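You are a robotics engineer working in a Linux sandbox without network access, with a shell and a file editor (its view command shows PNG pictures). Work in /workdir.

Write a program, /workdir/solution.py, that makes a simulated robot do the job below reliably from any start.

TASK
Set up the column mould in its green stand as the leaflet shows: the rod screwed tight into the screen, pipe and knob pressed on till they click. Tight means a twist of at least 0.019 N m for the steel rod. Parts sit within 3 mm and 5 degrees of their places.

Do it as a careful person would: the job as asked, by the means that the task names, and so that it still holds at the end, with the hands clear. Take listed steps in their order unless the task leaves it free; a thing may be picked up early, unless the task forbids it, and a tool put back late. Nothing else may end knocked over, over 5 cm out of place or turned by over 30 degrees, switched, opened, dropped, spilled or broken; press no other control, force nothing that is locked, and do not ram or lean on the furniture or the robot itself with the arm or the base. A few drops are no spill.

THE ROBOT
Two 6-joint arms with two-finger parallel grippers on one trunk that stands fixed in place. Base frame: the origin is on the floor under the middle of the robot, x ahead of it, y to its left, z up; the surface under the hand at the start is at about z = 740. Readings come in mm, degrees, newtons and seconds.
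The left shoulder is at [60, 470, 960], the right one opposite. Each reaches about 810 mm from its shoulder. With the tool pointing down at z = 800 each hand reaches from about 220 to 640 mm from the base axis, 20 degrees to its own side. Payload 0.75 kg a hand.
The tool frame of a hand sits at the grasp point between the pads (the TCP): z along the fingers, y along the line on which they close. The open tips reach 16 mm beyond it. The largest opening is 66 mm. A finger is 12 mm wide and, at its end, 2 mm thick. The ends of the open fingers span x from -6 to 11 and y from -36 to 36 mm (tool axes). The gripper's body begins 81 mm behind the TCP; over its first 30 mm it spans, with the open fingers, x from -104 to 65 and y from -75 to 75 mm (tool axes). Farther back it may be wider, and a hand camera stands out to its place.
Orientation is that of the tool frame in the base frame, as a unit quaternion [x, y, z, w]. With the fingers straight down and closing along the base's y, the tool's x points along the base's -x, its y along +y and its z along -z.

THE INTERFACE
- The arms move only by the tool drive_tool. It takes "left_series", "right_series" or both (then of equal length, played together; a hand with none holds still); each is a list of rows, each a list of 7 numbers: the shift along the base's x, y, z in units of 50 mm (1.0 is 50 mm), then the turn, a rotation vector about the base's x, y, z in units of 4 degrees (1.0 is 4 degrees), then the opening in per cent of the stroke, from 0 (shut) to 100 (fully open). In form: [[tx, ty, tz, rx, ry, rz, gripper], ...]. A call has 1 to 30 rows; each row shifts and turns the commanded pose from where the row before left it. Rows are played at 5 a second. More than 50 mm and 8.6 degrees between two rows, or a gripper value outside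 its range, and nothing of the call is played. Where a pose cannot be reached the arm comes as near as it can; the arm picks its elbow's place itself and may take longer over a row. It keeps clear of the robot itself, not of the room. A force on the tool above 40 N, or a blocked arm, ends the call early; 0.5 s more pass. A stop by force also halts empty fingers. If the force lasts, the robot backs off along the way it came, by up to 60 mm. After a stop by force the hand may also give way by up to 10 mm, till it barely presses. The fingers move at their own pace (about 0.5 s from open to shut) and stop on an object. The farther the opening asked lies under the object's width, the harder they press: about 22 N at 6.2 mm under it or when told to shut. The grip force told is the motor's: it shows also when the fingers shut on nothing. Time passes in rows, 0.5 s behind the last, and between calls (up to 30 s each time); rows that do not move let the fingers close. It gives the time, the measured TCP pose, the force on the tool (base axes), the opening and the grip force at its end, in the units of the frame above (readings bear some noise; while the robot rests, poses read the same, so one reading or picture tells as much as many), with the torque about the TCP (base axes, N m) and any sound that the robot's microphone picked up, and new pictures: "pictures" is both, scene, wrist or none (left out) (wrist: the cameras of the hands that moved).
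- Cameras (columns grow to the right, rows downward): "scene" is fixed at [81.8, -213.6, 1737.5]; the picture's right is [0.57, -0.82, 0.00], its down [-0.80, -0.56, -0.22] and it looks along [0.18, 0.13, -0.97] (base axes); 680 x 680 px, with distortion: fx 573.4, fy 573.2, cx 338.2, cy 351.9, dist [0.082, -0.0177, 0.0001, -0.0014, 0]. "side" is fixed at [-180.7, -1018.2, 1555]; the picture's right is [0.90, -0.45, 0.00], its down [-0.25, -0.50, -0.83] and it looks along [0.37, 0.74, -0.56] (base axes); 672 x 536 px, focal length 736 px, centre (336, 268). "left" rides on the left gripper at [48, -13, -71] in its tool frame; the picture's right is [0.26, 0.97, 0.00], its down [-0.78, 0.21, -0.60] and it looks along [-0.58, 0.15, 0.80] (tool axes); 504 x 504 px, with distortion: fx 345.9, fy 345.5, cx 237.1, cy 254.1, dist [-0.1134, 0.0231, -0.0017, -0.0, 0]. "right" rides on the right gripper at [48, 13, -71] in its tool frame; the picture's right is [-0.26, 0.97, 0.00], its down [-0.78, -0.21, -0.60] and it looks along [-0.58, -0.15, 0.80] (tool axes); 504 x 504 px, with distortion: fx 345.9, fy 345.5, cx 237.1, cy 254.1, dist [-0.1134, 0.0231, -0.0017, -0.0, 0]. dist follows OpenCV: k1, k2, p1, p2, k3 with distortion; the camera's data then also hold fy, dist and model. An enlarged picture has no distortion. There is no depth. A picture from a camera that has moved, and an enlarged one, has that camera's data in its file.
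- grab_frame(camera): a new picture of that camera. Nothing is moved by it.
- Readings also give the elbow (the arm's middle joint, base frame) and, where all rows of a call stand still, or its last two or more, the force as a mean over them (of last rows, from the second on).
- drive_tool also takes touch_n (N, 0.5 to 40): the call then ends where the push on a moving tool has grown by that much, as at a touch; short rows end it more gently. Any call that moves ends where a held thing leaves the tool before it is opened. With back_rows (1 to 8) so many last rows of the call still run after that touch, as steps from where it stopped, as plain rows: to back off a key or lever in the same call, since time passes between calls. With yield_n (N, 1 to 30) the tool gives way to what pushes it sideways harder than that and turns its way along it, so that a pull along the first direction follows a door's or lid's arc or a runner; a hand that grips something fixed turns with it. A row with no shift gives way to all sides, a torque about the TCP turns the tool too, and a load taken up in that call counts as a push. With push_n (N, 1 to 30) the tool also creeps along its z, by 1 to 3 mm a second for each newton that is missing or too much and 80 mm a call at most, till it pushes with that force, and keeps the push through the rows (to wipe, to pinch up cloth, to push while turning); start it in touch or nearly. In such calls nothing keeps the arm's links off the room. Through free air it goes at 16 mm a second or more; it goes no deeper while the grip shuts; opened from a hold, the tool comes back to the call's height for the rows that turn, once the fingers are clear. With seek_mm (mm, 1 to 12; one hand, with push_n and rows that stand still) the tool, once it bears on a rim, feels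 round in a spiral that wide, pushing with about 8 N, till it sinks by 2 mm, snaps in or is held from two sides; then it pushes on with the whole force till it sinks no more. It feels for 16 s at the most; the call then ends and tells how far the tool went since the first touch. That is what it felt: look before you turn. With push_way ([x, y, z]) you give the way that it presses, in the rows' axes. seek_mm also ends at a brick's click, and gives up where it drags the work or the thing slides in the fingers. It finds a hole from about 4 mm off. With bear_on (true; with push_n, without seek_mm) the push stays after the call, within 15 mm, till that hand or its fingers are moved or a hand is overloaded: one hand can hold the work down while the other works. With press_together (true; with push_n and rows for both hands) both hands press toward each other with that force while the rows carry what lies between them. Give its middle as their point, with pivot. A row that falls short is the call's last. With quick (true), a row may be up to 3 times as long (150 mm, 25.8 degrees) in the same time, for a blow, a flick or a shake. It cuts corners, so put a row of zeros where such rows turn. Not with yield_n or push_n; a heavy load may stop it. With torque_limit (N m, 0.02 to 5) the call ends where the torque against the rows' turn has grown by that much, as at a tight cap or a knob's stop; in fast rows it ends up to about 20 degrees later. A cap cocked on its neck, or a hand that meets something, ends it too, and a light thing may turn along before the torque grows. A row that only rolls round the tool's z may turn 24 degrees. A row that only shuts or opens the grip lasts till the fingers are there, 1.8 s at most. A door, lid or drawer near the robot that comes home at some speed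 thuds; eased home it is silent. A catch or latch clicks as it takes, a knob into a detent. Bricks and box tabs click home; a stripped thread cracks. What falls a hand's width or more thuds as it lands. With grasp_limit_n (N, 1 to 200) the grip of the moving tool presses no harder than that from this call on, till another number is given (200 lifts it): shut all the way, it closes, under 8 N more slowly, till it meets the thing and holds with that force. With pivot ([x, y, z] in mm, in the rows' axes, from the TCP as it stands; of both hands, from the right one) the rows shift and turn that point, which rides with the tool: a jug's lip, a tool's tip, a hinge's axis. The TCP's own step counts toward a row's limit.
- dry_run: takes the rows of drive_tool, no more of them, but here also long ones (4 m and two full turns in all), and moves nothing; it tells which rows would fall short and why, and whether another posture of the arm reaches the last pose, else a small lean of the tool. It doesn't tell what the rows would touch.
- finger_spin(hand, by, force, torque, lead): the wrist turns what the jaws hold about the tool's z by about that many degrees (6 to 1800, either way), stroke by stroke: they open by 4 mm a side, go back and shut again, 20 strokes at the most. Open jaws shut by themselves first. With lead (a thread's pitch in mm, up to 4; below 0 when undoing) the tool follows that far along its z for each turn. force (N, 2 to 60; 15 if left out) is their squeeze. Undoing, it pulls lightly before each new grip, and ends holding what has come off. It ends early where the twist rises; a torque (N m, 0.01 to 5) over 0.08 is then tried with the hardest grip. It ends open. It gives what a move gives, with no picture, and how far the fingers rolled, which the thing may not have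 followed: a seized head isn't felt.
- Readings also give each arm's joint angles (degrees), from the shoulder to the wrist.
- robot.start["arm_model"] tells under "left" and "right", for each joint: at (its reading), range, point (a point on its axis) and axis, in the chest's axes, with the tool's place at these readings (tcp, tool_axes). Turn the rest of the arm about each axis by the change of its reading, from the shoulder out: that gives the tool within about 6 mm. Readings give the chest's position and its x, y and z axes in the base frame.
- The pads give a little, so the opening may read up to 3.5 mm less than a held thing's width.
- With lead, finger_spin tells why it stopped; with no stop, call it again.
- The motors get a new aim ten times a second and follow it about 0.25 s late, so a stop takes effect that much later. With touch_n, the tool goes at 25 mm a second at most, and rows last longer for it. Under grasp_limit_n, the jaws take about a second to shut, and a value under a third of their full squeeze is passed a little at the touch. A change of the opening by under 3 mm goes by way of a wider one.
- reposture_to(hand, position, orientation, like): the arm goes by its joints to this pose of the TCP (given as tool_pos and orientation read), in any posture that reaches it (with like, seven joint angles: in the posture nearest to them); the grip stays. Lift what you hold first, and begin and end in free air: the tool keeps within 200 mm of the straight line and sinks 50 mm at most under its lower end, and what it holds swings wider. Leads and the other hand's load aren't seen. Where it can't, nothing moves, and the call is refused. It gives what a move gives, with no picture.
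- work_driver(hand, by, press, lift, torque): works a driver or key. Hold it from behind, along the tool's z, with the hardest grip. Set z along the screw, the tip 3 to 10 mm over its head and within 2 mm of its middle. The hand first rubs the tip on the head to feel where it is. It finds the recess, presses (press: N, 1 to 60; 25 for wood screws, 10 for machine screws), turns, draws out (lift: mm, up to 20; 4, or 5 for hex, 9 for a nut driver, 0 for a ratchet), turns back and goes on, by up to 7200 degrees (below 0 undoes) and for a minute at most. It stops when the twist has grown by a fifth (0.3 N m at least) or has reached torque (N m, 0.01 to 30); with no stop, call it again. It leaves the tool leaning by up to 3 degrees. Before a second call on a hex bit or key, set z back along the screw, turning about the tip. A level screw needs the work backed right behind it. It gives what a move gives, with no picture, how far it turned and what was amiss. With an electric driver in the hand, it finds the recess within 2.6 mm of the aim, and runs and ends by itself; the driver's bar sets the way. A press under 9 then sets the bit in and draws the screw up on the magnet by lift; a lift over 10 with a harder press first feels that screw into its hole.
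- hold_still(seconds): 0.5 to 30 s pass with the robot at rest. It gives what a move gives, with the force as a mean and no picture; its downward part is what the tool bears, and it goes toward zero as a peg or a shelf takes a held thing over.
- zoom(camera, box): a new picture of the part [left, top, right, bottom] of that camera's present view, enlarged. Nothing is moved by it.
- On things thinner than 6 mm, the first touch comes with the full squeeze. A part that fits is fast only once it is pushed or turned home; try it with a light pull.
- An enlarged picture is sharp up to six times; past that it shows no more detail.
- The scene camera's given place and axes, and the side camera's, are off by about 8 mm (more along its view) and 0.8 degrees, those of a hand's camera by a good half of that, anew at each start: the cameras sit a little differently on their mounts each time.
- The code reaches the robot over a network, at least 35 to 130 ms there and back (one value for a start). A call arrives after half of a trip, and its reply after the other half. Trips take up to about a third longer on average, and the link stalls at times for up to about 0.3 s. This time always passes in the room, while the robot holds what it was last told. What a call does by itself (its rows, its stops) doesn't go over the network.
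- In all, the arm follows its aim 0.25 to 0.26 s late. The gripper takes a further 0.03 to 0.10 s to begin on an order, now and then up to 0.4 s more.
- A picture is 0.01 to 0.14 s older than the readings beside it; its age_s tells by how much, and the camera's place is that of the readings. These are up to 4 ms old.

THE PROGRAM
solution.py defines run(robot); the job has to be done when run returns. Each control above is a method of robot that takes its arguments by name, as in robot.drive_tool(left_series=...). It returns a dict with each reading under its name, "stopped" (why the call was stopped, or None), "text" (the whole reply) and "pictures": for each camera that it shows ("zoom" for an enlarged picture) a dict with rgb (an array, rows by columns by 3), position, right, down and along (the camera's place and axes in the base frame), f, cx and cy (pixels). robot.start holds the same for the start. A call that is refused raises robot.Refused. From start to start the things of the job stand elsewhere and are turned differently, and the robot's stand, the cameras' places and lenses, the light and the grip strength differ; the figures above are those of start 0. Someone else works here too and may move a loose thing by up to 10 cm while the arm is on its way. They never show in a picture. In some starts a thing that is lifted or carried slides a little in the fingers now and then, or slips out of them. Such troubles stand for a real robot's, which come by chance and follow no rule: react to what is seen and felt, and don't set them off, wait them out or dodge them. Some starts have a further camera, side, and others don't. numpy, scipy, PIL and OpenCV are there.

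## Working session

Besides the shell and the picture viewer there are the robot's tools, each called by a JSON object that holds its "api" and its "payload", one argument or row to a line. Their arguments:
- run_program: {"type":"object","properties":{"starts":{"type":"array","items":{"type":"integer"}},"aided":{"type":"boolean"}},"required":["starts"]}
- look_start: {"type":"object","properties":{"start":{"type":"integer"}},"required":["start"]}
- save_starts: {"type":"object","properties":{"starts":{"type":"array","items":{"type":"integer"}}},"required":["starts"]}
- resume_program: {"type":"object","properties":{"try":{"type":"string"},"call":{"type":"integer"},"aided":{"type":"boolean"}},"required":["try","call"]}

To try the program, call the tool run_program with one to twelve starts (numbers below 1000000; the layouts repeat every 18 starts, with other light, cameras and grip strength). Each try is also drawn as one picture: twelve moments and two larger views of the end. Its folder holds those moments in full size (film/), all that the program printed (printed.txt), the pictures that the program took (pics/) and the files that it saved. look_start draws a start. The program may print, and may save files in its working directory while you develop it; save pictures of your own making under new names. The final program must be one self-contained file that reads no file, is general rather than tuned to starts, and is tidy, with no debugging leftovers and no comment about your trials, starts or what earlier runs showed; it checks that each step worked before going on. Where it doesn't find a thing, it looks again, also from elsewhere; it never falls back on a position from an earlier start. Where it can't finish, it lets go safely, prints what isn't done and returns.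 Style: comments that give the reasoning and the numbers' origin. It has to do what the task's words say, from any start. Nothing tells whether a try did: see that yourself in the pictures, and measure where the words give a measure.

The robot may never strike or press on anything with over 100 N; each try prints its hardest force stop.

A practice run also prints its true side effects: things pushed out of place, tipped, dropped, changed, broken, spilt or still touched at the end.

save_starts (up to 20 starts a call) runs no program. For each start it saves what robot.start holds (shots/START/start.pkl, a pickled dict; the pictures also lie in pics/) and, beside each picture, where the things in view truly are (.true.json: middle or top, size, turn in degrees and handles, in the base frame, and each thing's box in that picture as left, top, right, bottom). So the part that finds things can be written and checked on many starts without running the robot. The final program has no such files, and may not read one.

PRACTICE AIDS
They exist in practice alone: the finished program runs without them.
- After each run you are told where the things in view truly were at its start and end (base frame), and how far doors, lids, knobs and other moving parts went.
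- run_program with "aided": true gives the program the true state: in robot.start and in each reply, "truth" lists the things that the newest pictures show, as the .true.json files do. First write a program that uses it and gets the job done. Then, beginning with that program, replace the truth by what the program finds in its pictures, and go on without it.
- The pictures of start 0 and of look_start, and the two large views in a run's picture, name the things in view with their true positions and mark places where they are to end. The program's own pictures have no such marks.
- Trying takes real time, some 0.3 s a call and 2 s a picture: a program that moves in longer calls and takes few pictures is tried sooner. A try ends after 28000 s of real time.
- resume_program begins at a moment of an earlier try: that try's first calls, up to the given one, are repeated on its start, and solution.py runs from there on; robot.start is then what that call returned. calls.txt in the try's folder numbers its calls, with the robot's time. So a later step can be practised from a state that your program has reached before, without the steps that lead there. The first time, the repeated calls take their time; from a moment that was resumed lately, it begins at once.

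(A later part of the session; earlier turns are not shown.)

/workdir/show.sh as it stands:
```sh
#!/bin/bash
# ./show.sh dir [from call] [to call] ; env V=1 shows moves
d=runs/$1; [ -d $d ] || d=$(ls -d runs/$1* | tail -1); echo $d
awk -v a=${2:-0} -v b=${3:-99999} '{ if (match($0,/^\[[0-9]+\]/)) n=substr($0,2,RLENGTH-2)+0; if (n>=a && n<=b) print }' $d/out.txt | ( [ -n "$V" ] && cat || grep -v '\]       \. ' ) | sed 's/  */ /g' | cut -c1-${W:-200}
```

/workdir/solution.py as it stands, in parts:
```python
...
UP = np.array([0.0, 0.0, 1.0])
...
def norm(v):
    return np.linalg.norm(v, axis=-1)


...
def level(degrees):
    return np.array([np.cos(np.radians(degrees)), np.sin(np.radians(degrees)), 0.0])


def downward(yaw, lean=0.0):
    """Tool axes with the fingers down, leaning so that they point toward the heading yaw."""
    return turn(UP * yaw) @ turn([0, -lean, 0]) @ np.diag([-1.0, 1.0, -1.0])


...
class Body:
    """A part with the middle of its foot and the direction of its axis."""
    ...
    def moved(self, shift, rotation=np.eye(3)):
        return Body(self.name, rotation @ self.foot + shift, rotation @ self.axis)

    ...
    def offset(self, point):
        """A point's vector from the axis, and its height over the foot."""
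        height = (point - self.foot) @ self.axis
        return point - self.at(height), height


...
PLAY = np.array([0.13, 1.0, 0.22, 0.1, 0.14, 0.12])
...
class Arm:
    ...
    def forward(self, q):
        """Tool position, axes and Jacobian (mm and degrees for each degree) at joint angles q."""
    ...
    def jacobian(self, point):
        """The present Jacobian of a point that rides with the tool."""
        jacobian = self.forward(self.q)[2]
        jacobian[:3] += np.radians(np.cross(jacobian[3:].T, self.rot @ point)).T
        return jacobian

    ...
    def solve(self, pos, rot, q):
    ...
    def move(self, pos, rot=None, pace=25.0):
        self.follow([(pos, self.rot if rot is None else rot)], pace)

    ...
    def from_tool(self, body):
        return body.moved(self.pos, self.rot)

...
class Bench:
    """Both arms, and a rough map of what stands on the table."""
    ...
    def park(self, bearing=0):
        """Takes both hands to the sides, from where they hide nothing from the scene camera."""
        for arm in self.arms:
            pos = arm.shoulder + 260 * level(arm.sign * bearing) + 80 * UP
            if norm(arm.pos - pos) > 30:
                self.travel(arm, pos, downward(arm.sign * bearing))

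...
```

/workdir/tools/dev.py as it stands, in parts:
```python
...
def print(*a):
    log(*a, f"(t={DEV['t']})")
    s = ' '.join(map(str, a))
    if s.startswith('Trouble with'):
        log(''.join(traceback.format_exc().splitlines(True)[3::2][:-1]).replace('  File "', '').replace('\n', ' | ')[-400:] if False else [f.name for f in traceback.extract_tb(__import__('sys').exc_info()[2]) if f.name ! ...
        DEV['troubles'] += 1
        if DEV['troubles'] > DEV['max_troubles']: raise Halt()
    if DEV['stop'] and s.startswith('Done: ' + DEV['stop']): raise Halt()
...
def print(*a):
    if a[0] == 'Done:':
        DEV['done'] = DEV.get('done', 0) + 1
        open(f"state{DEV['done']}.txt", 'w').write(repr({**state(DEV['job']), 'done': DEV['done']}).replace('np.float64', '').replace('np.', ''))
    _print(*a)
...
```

```bash
cd /workdir; W=170 ./show.sh 035_start16 553 690
```

```text
runs/035_start16
[553] Done: the rod screwed tight (t=738.2)
[558] survey pipe bias [-6.9 -6.6] {'holder': [-2, 2], 'stand': [1, 3], 'pipe': [-3, 0], 'guide': [-1, 5], 'collar': [-1, -2], 'knob': [-3, 1]}
[558] plan pipe [468. 111.2]->[282.4 -45.2] left cost 1.5 lean 25 yaws 0 0
[558] plan pipe [468. 111.2]->[468. 111.2] left cost 0.8 lean 25 yaws 0 0
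[563] fit pipe [475.4 113.8 745. ] tilt [-1.3 -0.8] q 0.97 n 151 moved [-0.5 4.5 5. ] | pipe [471.0, 111.0] z740.0 t0 y-31.0
[563] skew left [ 3.1 0.6 -0. ]
[565] fit pipe [471.4 111.2 743.6] tilt [ 0.1 -0. ] q 1.00 n 267 moved [-0.1 -0. -0.9] | pipe [471.0, 111.0] z740.0 t0 y-31.0
[573] feed pipe to 97: 97.1 miss [-0.4 -0.2] push -0.1 | pipe [471.0, 111.0] z740.0 t0 y-31.0
[574] grip left 0 -> 50.3
[576] fit pipe [468.6 113.4 765.1] tilt [ 0.5 -0.4] q 0.99 n 222 moved [-0.1 0.4 -0. ] | pipe [469.0, 113.0] z761.0 t1 y-30.0
[576] load pipe pinch [ 0.5 -0. -0.2] h 95.9 axis [-24.3 -0.2] w 50.3
[576] viewpoint [ -2.3 118.8 -0.2] doubt 12.21
[580] fit pipe [279. 74. 970.7] tilt [ 0.4 -0.8] q 0.96 n 163 moved [-0.2 0.1 0.1] | pipe [287.0, 78.0] z966.0 t2 y-54.0
[580] load pipe pinch [ 0.4 -0. -0.2] h 95.8 axis [-24.3 -0.2] w 50.3
[580] fit mould to rod [266.7 -52.8 746.6] tilt [1.6 0.6] q 0.83 n 157 moved [-15.7 -7.7 6.6] | stand [281.0, -48.0] z740.0 t0 y-74.0
[580] skew left [ 3.7 -1. 0. ]
[581] fit pipe [282.1 75.1 970.7] tilt [-1.2 -1.4] q 1.00 n 210 moved [ 0.1 -0.1 -0.1] | pipe [287.0, 78.0] z967.0 t2 y-54.0
[581] load pipe pinch [ 0.4 -0. -0.2] h 95.9 axis [-24.3 -0.2] w 50.3
[582] fit cup [275.1 -46.7 758.7] tilt [ 0. -0.] q 0.84 n 77 moved [-1. 2.4 -0.4] | cup [281.0, -47.0] z754.0 t0 y126.0
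[613] feed pipe to 47: 46.4 miss [0. 1.] push -1.0 | pipe [277.0, -44.0] z788.0 t1 y-56.0
[614] fit pipe [275.2 -45.5 791.6] tilt [ 0.1 -0.2] q 0.96 n 167 moved [-0. 0.2 0.1] | pipe [277.0, -44.0] z787.0 t1 y-56.0
[614] load pipe pinch [ 0.4 -0.1 -0.2] h 95.8 axis [-24.4 -0.2] w 50.3
[614] fit mould to rod [282.7 -48.8 744. ] tilt [-0.5 0.3] q 0.87 n 195 moved [ 6.5 0.4 -1. ] | stand [281.0, -48.0] z740.0 t0 y-74.0
[615] fit cup [280.2 -48.8 757.8] tilt [-0.6 0.2] q 1.00 n 39 moved [-2.3 -0.1 -0.2] | cup [281.0, -47.0] z754.0 t0 y126.0
[620] feed pipe to 35: 34.0 miss [ 0.1 -0.3] push -1.5 | pipe [281.0, -47.0] z774.0 t1 y-56.0
[627] feed pipe to 10: 21.2 miss [ 2.1 -3. ] push 3.6 | pipe [282.0, -48.0] z761.0 t1 y-56.0
[628] fit pipe [281.4 -49.9 765.1] tilt [-0.4 -0.1] q 0.88 n 224 moved [-0.8 1.9 -0.1] | pipe [282.0, -48.0] z761.0 t1 y-56.0
[628] load pipe pinch [ 0.4 -0. -0.2] h 95.8 axis [-25.6 -0.2] w 50.3
[630] grip left 66 -> 65.9
[632] grip left 66 -> 65.9
[632] viewpoint [0. 0. 0.] doubt 1.48
[635] fit mould to rod [279.3 -47.2 744.9] tilt [ 0.3 -0.6] q 0.75 n 220 moved [3.2 2. 4.9] | stand [281.0, -48.0] z740.0 t0 y-74.0
[635] fit mould to rod [279.4 -47.2 744.9] tilt [ 0.3 -0.6] q 0.74 n 220 moved [-2.8 -0.4 4.9] | stand [281.0, -48.0] z740.0 t0 y-74.0
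[635] skew left [ 3.1 -1.4 0. ]
[636] fit pipe [281.1 -51.1 766.8] tilt [ 0.4 -4.4] q 0.99 n 226 moved [ 0.6 -1.8 3.2] | pipe [282.0, -52.0] z758.0 t4 y-56.0
[636] inspect pipe [ 0.6 -1.8 0. ] 3.1621114629973306 4.414793025631504 (t=824.9)
[636] Done: the pipe in the cup (t=824.9)
[642] survey stand bias [-6.9 -6.6] {'holder': [-2, 2], 'stand': [-1, 2], 'guide': [-1, 5], 'collar': [-1, -2], 'knob': [-3, 1]}
[647] fit mould to pipe [281.6 -47.6 744.2] tilt [ 1. -4.1] q 0.68 n 319 moved [ 1.5 -2. 4.2] | stand [281.0, -48.0] z740.0 t0 y-74.0
[647] fit mould to pipe [281.6 -47.6 744.1] tilt [ 1. -4.1] q 0.67 n 322 moved [-4.5 -4. 4.1] | stand [281.0, -48.0] z740.0 t0 y-74.0
[647] skew right [-4. -0.5 -0. ]
[648] fit pipe [285.2 -66.2 762.2] tilt [0.1 0.2] q 0.96 n 134 moved [-0.7 -0.8 -1.1] | pipe [282.0, -52.0] z758.0 t4 y-56.0
[650] fit rod [284.6 -59.6 772.9] tilt [-0.7 4.3] q 0.96 n 203 moved [-1.2 5.8 -7.4] | rod [281.0, -44.0] z775.0 t0 y-78.0
[666] feed rod to 155: 154.4 miss [ 0.3 -0.4] push 1.2 | rod [281.0, -44.0] z775.0 t0 y-78.0
[667] grip right 0 -> 6.9
[686] feed rod to 10: 13.3 miss [-0.6 1.1] push 2.0 | rod [284.0, -55.0] z776.0 t5 y-76.0
[688] grip right 66 -> 66.1
[690] fit pipe [282.6 -53.8 764.5] tilt [-1. -0.9] q 0.53 n 183 moved [-3.2 11.6 1.2] | pipe [281.0, -47.0] z759.0 t0 y-49.0
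[690] Trouble with the pipe pressed home: the pipe is not seen where it should be (t=898.3)
[690] ['run', 'press_pipe', 'measure']
[690] HALT
```

```bash
cd /workdir; cat tools/ov.py tools/fitbench.py; python3 tools/ov.py 035_start16 193 203 271 281
```

```text
# python3 tools/ov.py run call[:fit index] ... -> enlarged overlays
import sys
exec(open('/workdir/tools/off.py').read())
d=sorted(glob.glob('/workdir/runs/'+sys.argv[1]+'*'))[-1]; ims=[]
for a in sys.argv[2:]:
    c,*i=a.split(':'); v=loadv(f'{d}/v{int(c.rstrip("b")):04d}{"b" if c.endswith("b") else ""}.pkl')
    f=v.fits[int(i[0])] if i else max(v.fits,key=lambda f:f[5]); b=f[4]
    if __import__('os').environ.get('REFIT'): b,q=fit(v,f[0],f[1],*f[2],**f[3]); f=(*f[:5],q)
    box=around(v,b,1.15); k=600/(box[2]-box[0])
    im = cv2.resize((255 * (v.rgb[..., ::-1] / 255) ** 0.7).astype(np.uint8), None, fx=k, fy=k, interpolation=cv2.INTER_CUBIC)
    p, t, o = visible_edges(v, b, f[1]); px, nr = v.normals(p, t); off, st = v.edges_along(px, nr, 2)
    for q, g, ol in zip(px, (st / (1 + (off / .8) ** 2)).max(1) > 0.15, o):
        cv2.circle(im, tuple(np.rint(((q + .5) * k - .5) * 16).astype(int)), 20 if ol else 10, (255, 255, 0) if g else (255, 0, 255), -1, cv2.LINE_AA, 4)
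    im=cv2.warpAffine(im,np.float32([[1,0,-box[0]*k],[0,1,-box[1]*k]]),(600,600)); cv2.putText(im,f'{a} {b.name} {f[5]:.2f}',(5,18),0,0.6,(0,255,255),1); ims.append(im)
n=min(3,len(ims)) if len(ims)!=4 else 2
while len(ims)%n: ims.append(ims[0]*0)
cv2.imwrite('/workdir/tmp/a.png',np.vstack([np.hstack(ims[i:i+n]) for i in range(0,len(ims),n)]))
import sys,time
exec(open('tools/off.py').read())
rng=np.random.default_rng(1); t0=time.time(); N=bad=0
for pat in sys.argv[1:]:
  for f in sorted(glob.glob(f'runs/{pat}*/v*.pkl')):
    v=loadv(f); done=set()
    for g,o,a,k,b,s in v.fits:
        if g.name in done: continue
        done.add(g.name)
        res=[fit(v,g,o,*a,**k)]
        sl=k.get('slack',4); h=k.get('height',sl); ti=k.get('tilt',3); r=res[0][0]
        for i in range(3):
            ax=turn(np.r_[rng.uniform(-1,1,2)*ti,0])@r.axis; m=HEIGHT[g.name]*0.85
            res.append(fit(v,Body(g.name,r.at(m)-m*ax+rng.uniform(-.7,.7,3)*[sl,sl,h],ax),o,*a,**k))
        best=max(res,key=lambda x:x[1])[0]
        false=fit(v,best.moved(level(rng.uniform(0,360))*(sl*1.5+25)),o,*a,**k)[1]
        e=np.array([max(norm(x.at(hh)-best.at(hh)) for hh in (0,HEIGHT[g.name])) for x,_ in res]); N+=4; bad+=(e>0.7).sum()
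        if e.max()>0.3 or min(x[1] for x in res)<0.8 or false>0.5: print(f[5:8],f[-8:-4],g.name,f'old {s:.2f} new',[round(float(x[1]),2) for x in res],'err',e.round(1),np.array([norm(best.offset(x.at(HEIGHT[g.name]*.85))[0]) for x,_ in res]).round(1),f'false {false:.2f}')
print(N,bad,(time.time()-t0)/N*0.8)
```

View /workdir/tmp/a.png

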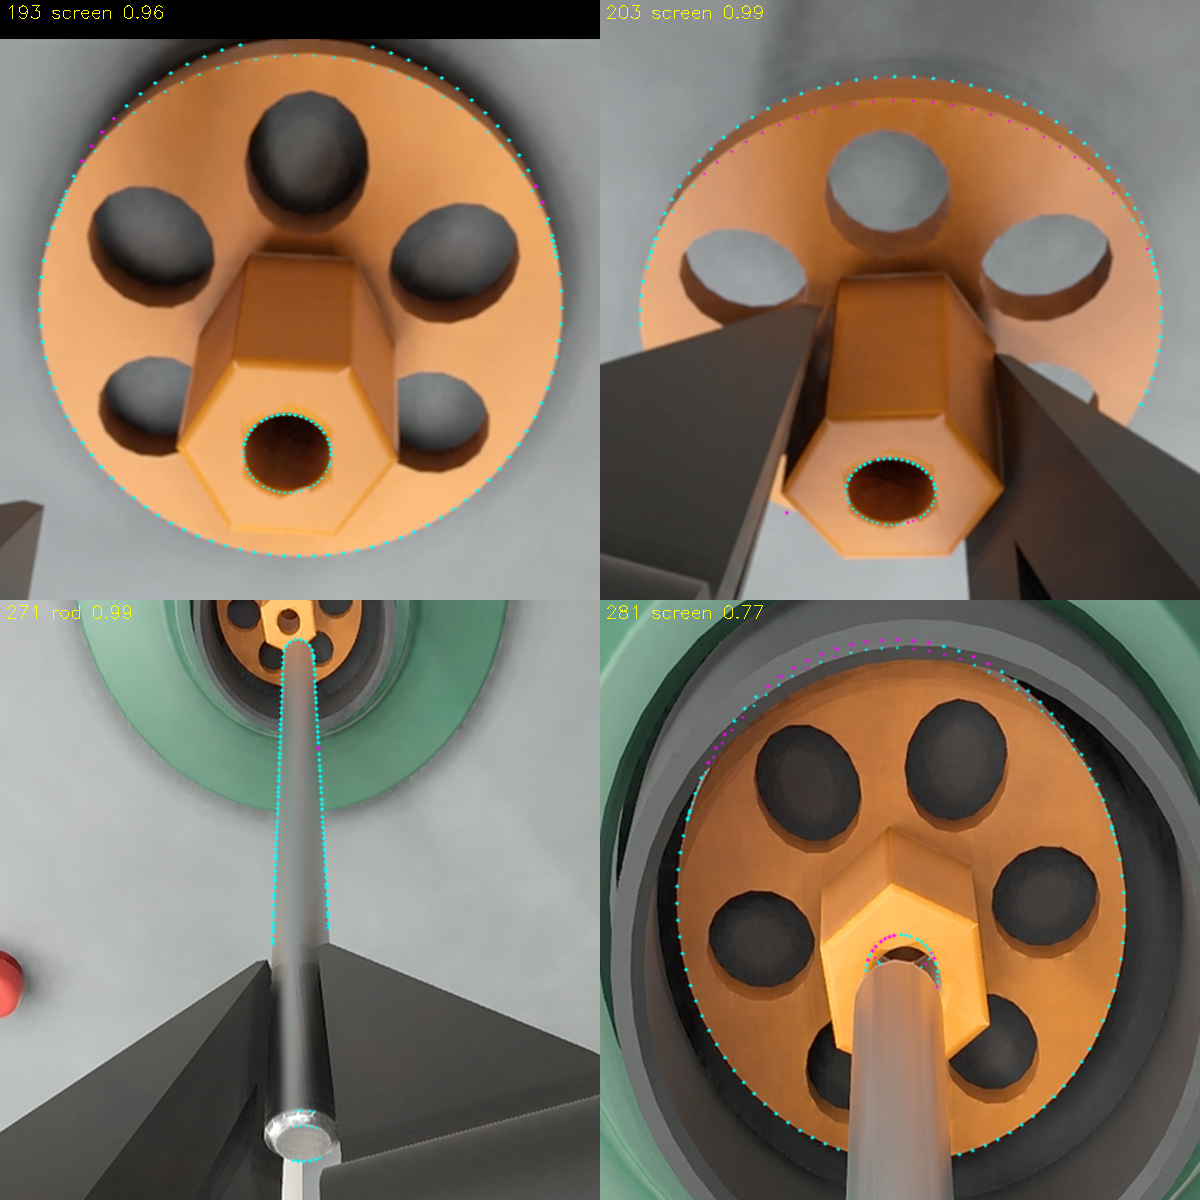

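```bash
cd /workdir; cat > exp/e2.py <<'E'
import pickle
def shift_by(self, shift):
    pos, rot, _ = self.forward(self.aim)
    self.drive([self.solve(p, rot, self.aim) for p in np.linspace(pos, pos + shift, 2 + int(norm(shift) / 6))[1:]])
EXTRA = np.random.default_rng(0).normal(size=(20000, 3)) * np.linspace(0, 1, 20000)[:, None] * [3, 3, 5]
def smart(self, point, wanted, care):
    shifts = wanted + EXTRA
    lead = np.clip(1.3 * self.lead, -PLAY, PLAY) + shifts @ np.linalg.inv(self.jacobian(np.zeros(3)))[:, :3].T
    error = (lead - np.clip(lead, -PLAY, PLAY)) @ self.jacobian(point)[:3].T - wanted
    best = np.argmin(norm(error * [1, 1, 0.5]) ** 2 + (care * norm(EXTRA * [1, 1, 0.5])) ** 2)
    return shifts[best], error[best]
def run(robot):
    B = Bench(robot); B.park(); arm = B.left; log = []; rng = np.random.default_rng(int(robot.start['right_tool_pos'][0] * 10)); out = open('out.txt', 'w')
    drive = arm.drive
    def rec(aims):
        drive(aims); r = arm.reply
        log.append(dict(tag=TAG, aim=arm.aim.copy(), q=arm.q.copy(), lead=arm.lead.copy(), pos=arm.pos.copy(), rot=arm.rot.copy(), F=r['left_ft_force'], T=r['left_torque'], t=r['time']))
    arm.drive = rec; A = np.array([level(10), level(100)])
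    np.set_printoptions(precision=1, suppress=True, linewidth=250, floatmode='fixed', sign=' ')
    for r, z, lean, lever in ((430, 965, 5, 165), (620, 965, 30, 20), (450, 815, 15, 25), (580, 805, 40, 25)):
        p = arm.shoulder + r * level(10); p[2] = z; rot = downward(10, lean)
        TAG = 'move'; arm.move(p + UP * 40, rot)
        for var in ('pos', 'smart', 'smart2', 'smart'):
            TAG = 'move'; arm.move(p + UP * 15, rot); arm.move(p, rot); TAG = var
            held = Body('cup', rot.T @ UP * -lever, rot.T @ UP); line = Body('cup', p - UP * lever, UP); ms = []
            for i in range(10):
                if i == 5: line = line.moved(1.8 * level(rng.uniform(0, 360)))
                miss, h = line.offset(arm.from_tool(held).foot); ms.append([*(A @ miss), h])
                if var == 'pos': s = -UP * 3 - 0.5 * miss
                else: s, e = smart(arm, held.foot, -UP * 3 - (0.8 if var == 'smart' else 0.6) * miss, 0.2 if var == 'smart' else 0.1)
                shift_by(arm, s)
            miss, h = line.offset(arm.from_tool(held).foot); ms.append([*(A @ miss), h]); ms = np.array(ms)
            print(z, lean, f'{var:6}', 'r', ms[:, 0], 't', ms[:, 1], 'dh', -np.diff(ms[:, 2]).round().astype(int), file=out, flush=True)
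    pickle.dump((robot.start['arm_model'], robot.start['chest position'], log), open('log.pkl', 'wb'))
E
cat src/[a-e]_*.py exp/e2.py > solution.py
```

```text
(no output)
```

{"api": "run_program", "payload": {
  "starts": [16,1],
  "aided": true
}}

```text
start 16: the program ran to its end; ended at 195 s after 203 calls; force stops 0; side effects: none; picture: runs/037_start16/film.png
truly, at the start (base frame, mm): iron stand middle [359.0, -23.0, 752.0], turned -81.0 degrees; end cup middle [270.0, 114.0, 753.0], turned 130.0 degrees; flower screen middle [391.0, 122.0, 751.0], turned -98.0 degrees; rod guide middle [395.0, -340.0, 750.0], turned 106.0 degrees; pouring collar middle [352.0, 241.0, 760.0], turned 177.0 degrees; steel rod middle [410.0, -169.0, 843.0], turned -85.0 degrees; mould pipe middle [471.0, 111.0, 795.0], turned -31.0 degrees; pull knob middle [484.0, -38.0, 751.0], turned -9.0 degrees; rod holder middle [410.0, -169.0, 764.0], turned -85.0 degrees; column mould leaflet middle [699.0, -103.0, 873.0], turned -94.0 degrees
truly, at the end (base frame, mm): iron stand middle [359.0, -23.0, 752.0], turned -81.0 degrees; end cup middle [270.0, 114.0, 753.0], turned 130.0 degrees; flower screen middle [391.0, 122.0, 751.0], turned -98.0 degrees; rod guide middle [395.0, -340.0, 750.0], turned 106.0 degrees; pouring collar middle [352.0, 241.0, 760.0], turned 177.0 degrees; steel rod middle [410.0, -169.0, 843.0], turned -85.0 degrees; mould pipe middle [471.0, 111.0, 795.0], turned -31.0 degrees; pull knob middle [484.0, -38.0, 751.0], turned -9.0 degrees; rod holder middle [410.0, -169.0, 764.0], turned -85.0 degrees

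start 1: the program ran to its end; ended at 192 s after 203 calls; force stops 0; side effects: none; picture: runs/037_start1/film.png
truly, at the start (base frame, mm): iron stand middle [478.0, -4.0, 752.0], turned 169.0 degrees; end cup middle [258.0, 116.0, 753.0], turned -80.0 degrees; flower screen middle [454.0, 143.0, 751.0], turned 154.0 degrees; rod guide middle [282.0, -155.0, 750.0], turned 98.0 degrees; pouring collar middle [324.0, -20.0, 760.0], turned 128.0 degrees; steel rod middle [402.0, -166.0, 843.0], turned -64.0 degrees; mould pipe middle [519.0, 241.0, 795.0], turned -150.0 degrees; pull knob middle [303.0, -290.0, 751.0], turned -174.0 degrees; rod holder middle [402.0, -166.0, 764.0], turned -64.0 degrees
truly, at the end (base frame, mm): iron stand middle [478.0, -4.0, 752.0], turned 169.0 degrees; end cup middle [258.0, 116.0, 753.0], turned -80.0 degrees; flower screen middle [454.0, 143.0, 751.0], turned 154.0 degrees; rod guide middle [282.0, -155.0, 750.0], turned 98.0 degrees; pouring collar middle [324.0, -20.0, 760.0], turned 128.0 degrees; steel rod middle [402.0, -166.0, 843.0], turned -64.0 degrees; mould pipe middle [519.0, 241.0, 795.0], turned -150.0 degrees; pull knob middle [303.0, -290.0, 751.0], turned -174.0 degrees; rod holder middle [402.0, -166.0, 764.0], turned -64.0 degrees
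```

```bash
cd /workdir; cat runs/037_*/out.txt
```

```text
965 5 pos    r [ 0.7 -0.2  0.5  0.3  0.5 -1.6 -0.6  0.2 -1.3 -1.4  0.3] t [-0.0  0.0  0.1 -0.1 -0.2 -1.9 -2.0 -1.9 -1.0 -0.4 -0.1] dh [ 3  2  4  3  3  2  4  4  3  2]
965 5 smart  r [ 3.2  0.8 -0.1 -1.2  1.3  0.4  0.1 -0.6  0.7  0.2  0.8] t [-0.7 -1.0 -0.5  0.7  0.6 -1.2 -1.2 -0.4 -0.3  0.0  0.3] dh [ 2  3  4  1  3  3  3  2  3  2]
965 5 smart2 r [ 2.6  0.7  1.3  0.7  0.3 -0.9 -0.3  0.3 -0.8 -0.2  0.8] t [-0.8 -0.8 -0.6 -0.5  0.9  2.6  0.9  0.1  0.1 -0.6 -1.1] dh [ 3  2  3  3  3  3  3  3  3  3]
965 5 smart  r [ 3.7  1.7 -0.9 -0.4 -0.6  0.6  1.1  1.1 -0.6 -0.4 -0.0] t [ 0.8 -0.9 -1.0  0.2  0.4  1.6  1.6 -0.5 -0.4 -0.4 -0.6] dh [ 3  4  3  3  3  4  3  3  4  3]
965 30 pos    r [-1.8 -0.8  0.1 -0.1 -0.2  2.1 -0.5 -0.1  0.9  1.4 -0.9] t [ 0.4 -0.2 -0.5 -0.8 -0.8  0.1 -0.1 -0.2  0.2 -0.1 -0.1] dh [ 0  0  2  2  1  6  0  1  1  5]
965 30 smart  r [ 2.3  0.7  0.4 -0.5 -0.7 -1.9 -0.9  0.2  1.8  0.7 -0.5] t [ 0.2  0.4  0.8  1.1 -0.2  0.1 -0.4 -0.6  0.1  0.7  0.7] dh [ 3  4  3  5  2  3  4 -1  3  4]
965 30 smart2 r [ 1.5  0.3 -0.1  0.7 -0.6 -1.8 -1.3 -0.1 -0.3 -0.1 -0.2] t [ 0.2 -0.3 -0.7 -0.3 -0.4  2.4  2.5  1.5 -0.6 -0.8 -0.8] dh [ 5  3  0  5  3  4  2  3  3  2]
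965 30 smart  r [ 1.5  1.7  0.2 -0.4  0.2 -1.4 -1.8 -0.5 -0.9  0.3  0.2] t [ 1.4  1.3 -1.1 -1.3 -0.3  1.0  1.0 -1.2 -1.7 -0.1  0.0] dh [ 0  4  4  1  3  5  2  4  2  2]
815 15 pos    r [-1.0 -1.1 -0.6 -0.5 -1.0  0.0  0.9  1.6  0.8  0.5  0.4] t [-0.8 -1.0 -0.6 -0.4 -0.3  0.7  0.7  0.9  0.7  0.7  1.1] dh [ 3  3  3  4  4  1  3  2  3  3]
815 15 smart  r [ 0.9  2.2  0.2  0.2  0.9 -0.2 -1.5 -3.2 -1.7 -0.5  0.1] t [-0.5 -0.6  0.2  0.5 -0.3 -2.0 -0.8 -0.7  0.6  0.4  0.6] dh [ 2  2  3  3  3  4  6  4  4  2]
815 15 smart2 r [ 1.4  0.6  0.8  0.1 -0.1  0.6  0.5  0.0 -0.1 -1.1 -2.9] t [-0.9 -0.9  0.2  0.4  0.3  1.5 -0.5 -0.3 -0.5  0.8 -0.1] dh [ 3  2  2  3  4  4  3  3  2  4]
815 15 smart  r [ 0.8 -0.4 -0.6 -0.6  0.1 -0.8 -0.5  0.3  0.3  0.4 -0.5] t [ 0.7  0.1 -0.6 -0.9 -0.6 -1.7 -0.7 -0.9 -0.1  0.3  0.3] dh [ 3  4  3  3  4  3  3  4  3  4]
805 40 pos    r [-1.1 -2.3 -3.3 -4.1 -2.2 -0.6  0.0 -0.2 -0.2 -0.3  0.3] t [-1.3 -1.0 -0.8 -0.8 -0.4 -2.0 -1.1 -0.9  0.1  0.3  0.3] dh [ 4  6  4  3  3  3  3  3  3  3]
805 40 smart  r [-3.5 -3.6 -1.7 -0.1  0.5 -0.5 -1.0 -0.3  0.4  0.8  0.7] t [-1.9 -1.3 -0.9 -0.7  0.7  1.9  0.8 -0.5 -0.7 -1.1  0.1] dh [ 7  6  3  3  2  4  3  3  3  2]
805 40 smart2 r [-2.5 -4.3 -1.3 -1.0 -0.6  0.1  0.2  0.3  0.7 -0.3 -0.3] t [-1.0 -1.5 -0.9  0.1  0.2  2.0  1.6  0.8 -0.5 -0.9 -1.1] dh [ 6  3  3  4  2  3  3  3  4  2]
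805 40 smart  r [-1.0 -2.4 -0.4 -0.4  0.3  1.7  4.0  1.1 -0.2 -0.6 -2.7] t [ 1.4  1.7  0.3  0.0 -0.4  0.5 -0.3 -0.7 -1.3 -1.7  0.1] dh [ 5  3  3  4  3  0  3  2  3  6]
965 5 pos    r [-0.2  0.5 -0.1  0.2  0.2  1.4  0.5  0.6  0.0  0.8 -0.2] t [ 2.1  2.1  1.9  1.3  0.4  0.5 -0.3  0.0 -0.1 -0.4 -0.2] dh [ 4  2  3  3  3  4  1  3  3  2]
965 5 smart  r [ 2.7  0.7 -0.5  0.2  0.3  0.7 -0.4  0.3 -0.5 -0.6  0.0] t [-0.1 -0.2  0.0 -0.1 -0.1 -1.9 -1.1 -0.2  0.5  1.0 -1.6] dh [ 3  3  3  3  2  4  2  3  3  4]
965 5 smart2 r [ 2.8  1.3  1.4  0.7 -0.9  2.7  0.6  0.3 -0.2  0.7 -0.3] t [-1.5 -1.1 -1.5  0.1  0.1  0.2  0.2  0.1  0.3  0.2 -0.3] dh [ 3  2  3  4  2  4  3  3  2  3]
965 5 smart  r [ 2.5 -0.4  0.9 -0.0  0.3  0.9 -0.1 -0.8 -0.2 -0.7  0.0] t [ 0.4 -0.6 -0.6  0.1  0.4 -1.2 -1.2  0.7  0.8 -0.6 -0.8] dh [ 3  3  3  3  3  4  4  4  4  3]
965 30 pos    r [-0.9 -0.7 -0.2 -0.3 -0.2  0.4  0.5 -0.1  0.5 -0.3  0.1] t [ 0.6  0.8  0.7  1.0  1.0  2.5  1.0  0.1  0.3  0.1 -0.1] dh [ 0  1  2  3  3  1  4  0  3  1]
965 30 smart  r [ 1.4  1.2  0.2 -0.0 -0.7  1.9  0.5 -0.0 -0.1  0.0 -0.2] t [-0.2 -0.0  0.2  0.5  0.3 -0.3 -0.3 -0.2 -0.2 -0.3 -0.5] dh [ 2  4  2  4  3  4  3  3  3  4]
965 30 smart2 r [ 0.1  0.4  0.5  0.5 -0.0 -2.4 -2.4 -1.2  0.1  2.4  1.2] t [-0.4 -0.5  0.7  0.7 -0.0 -0.5 -0.5 -0.5  1.6  1.8  0.1] dh [ 2  3  2  3  3  6  5  2  0  3]
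965 30 smart  r [ 1.5  0.6 -0.9 -0.4  0.4  1.1  0.2  0.2 -0.5  0.1 -0.1] t [-0.7 -0.8 -0.5 -0.1 -0.1 -0.3 -0.3  0.5  0.8  0.6 -0.4] dh [ 4  5  3  1  4  4  3  5  2  3]
815 15 pos    r [-0.9 -1.5 -1.6 -1.9 -2.3 -3.4 -3.3 -2.7 -0.8 -0.3  0.4] t [-0.6 -0.4  0.2  0.3  0.2  1.3  1.4  1.3  1.3  1.1  0.1] dh [ 4  3  4  4  3  4  3  3  2  3]
815 15 smart  r [-0.8 -0.8 -1.1 -1.0 -0.0  1.0  0.1 -0.6 -0.1 -0.4  0.1] t [ 1.3  0.9 -0.2 -0.3 -0.5  0.8  0.9 -0.6 -0.3  0.1  0.2] dh [ 3  4  3  4  4  2  3  3  4  3]
815 15 smart2 r [-1.6 -1.0 -0.3 -0.1  0.9  5.0  2.3  0.7  0.2 -0.5 -0.0] t [ 0.9 -0.3 -0.3 -0.0  0.4 -0.1  0.1  0.1 -0.0  0.2  0.1] dh [ 3  3  3  3  1  3  2  4  3  3]
815 15 smart  r [ 0.6  0.7  0.3 -0.6 -1.2 -2.3 -0.4  0.0  0.1  0.7  2.5] t [-0.7 -0.5 -0.1  0.0  0.0  2.2  1.8 -0.4 -0.2 -0.2 -0.0] dh [ 3  4  4  4  5  3  3  3  3  3]
805 40 pos    r [ 1.6  2.2  2.3  1.4  0.7  0.2 -0.6 -1.1 -2.8 -4.2 -2.1] t [-0.8  0.0  0.1  0.2  0.4 -1.4 -1.6 -1.2  0.8  1.3  1.7] dh [ 1  2  3  3  3  3  4  6  5  4]
805 40 smart  r [ 1.4  1.1 -1.1 -2.8 -1.9  0.2  0.2  0.5  0.4  0.8  0.4] t [-2.2 -2.1 -1.0  0.1  0.2 -1.6 -0.1  0.3  0.4  0.5  0.2] dh [ 3  4  5  4  3  3  2  3  2  3]
805 40 smart2 r [-2.6 -4.6 -2.5 -1.7 -0.1  1.5  3.1  2.1  0.6 -0.4 -2.2] t [-2.0 -1.9 -0.6  0.4  0.5  2.5  1.1  0.7  0.0 -0.2 -0.7] dh [ 6  7  3  3  2  0  3  3  3  5]
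805 40 smart  r [-1.6 -3.4 -0.4 -0.4 -0.3  1.3  4.1  0.6  0.1 -0.8 -2.6] t [-0.6 -0.7  0.1  0.3  0.6 -0.1 -0.1 -0.7 -0.7 -0.9  1.7] dh [ 6  3  4  3  3  0  3  3  3  5]
```

```bash
cd /workdir; ls; wc -l src/*.py tools/*.py; cat build.sh show.sh
```

```text
__pycache__
build.sh
exp
old
pics
pics.sh
runs
shots
show.sh
solution.py
src
start0
tmp
tools
  123 src/a_head.py
  246 src/b_vision.py
  289 src/c_arm.py
   92 src/d_find.py
  265 src/e_work.py
  301 src/f_job.py
  112 tools/dev.py
   19 tools/fitbench.py
   16 tools/lay.py
   16 tools/mont.py
   26 tools/off.py
   17 tools/ov.py
   34 tools/secfit.py
    9 tools/sub.py
 1565 total
#!/bin/bash
# usage: ./build.sh ["python lines"] ; env RESUME=runs/x/stateN.txt
cat src/[a-z]_*.py | sed 's/^    failures = 0$/    failures = 0; del steps[:DEV["done"]]/' > solution.py
cat tools/dev.py >> solution.py
[ -n "$RESUME" ] && echo "DEV['resume'] = $(cat $RESUME)" >> solution.py && grep -o "'calls': [0-9]*" $RESUME
echo "$1" >> solution.py
python3 -m py_compile solution.py
#!/bin/bash
# ./show.sh dir [from call] [to call] ; env V=1 shows moves
d=runs/$1; [ -d $d ] || d=$(ls -d runs/$1* | tail -1); echo $d
awk -v a=${2:-0} -v b=${3:-99999} '{ if (match($0,/^\[[0-9]+\]/)) n=substr($0,2,RLENGTH-2)+0; if (n>=a && n<=b) print }' $d/out.txt | ( [ -n "$V" ] && cat || grep -v '\]       \. ' ) | sed 's/  */ /g' | cut -c1-${W:-200}
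```

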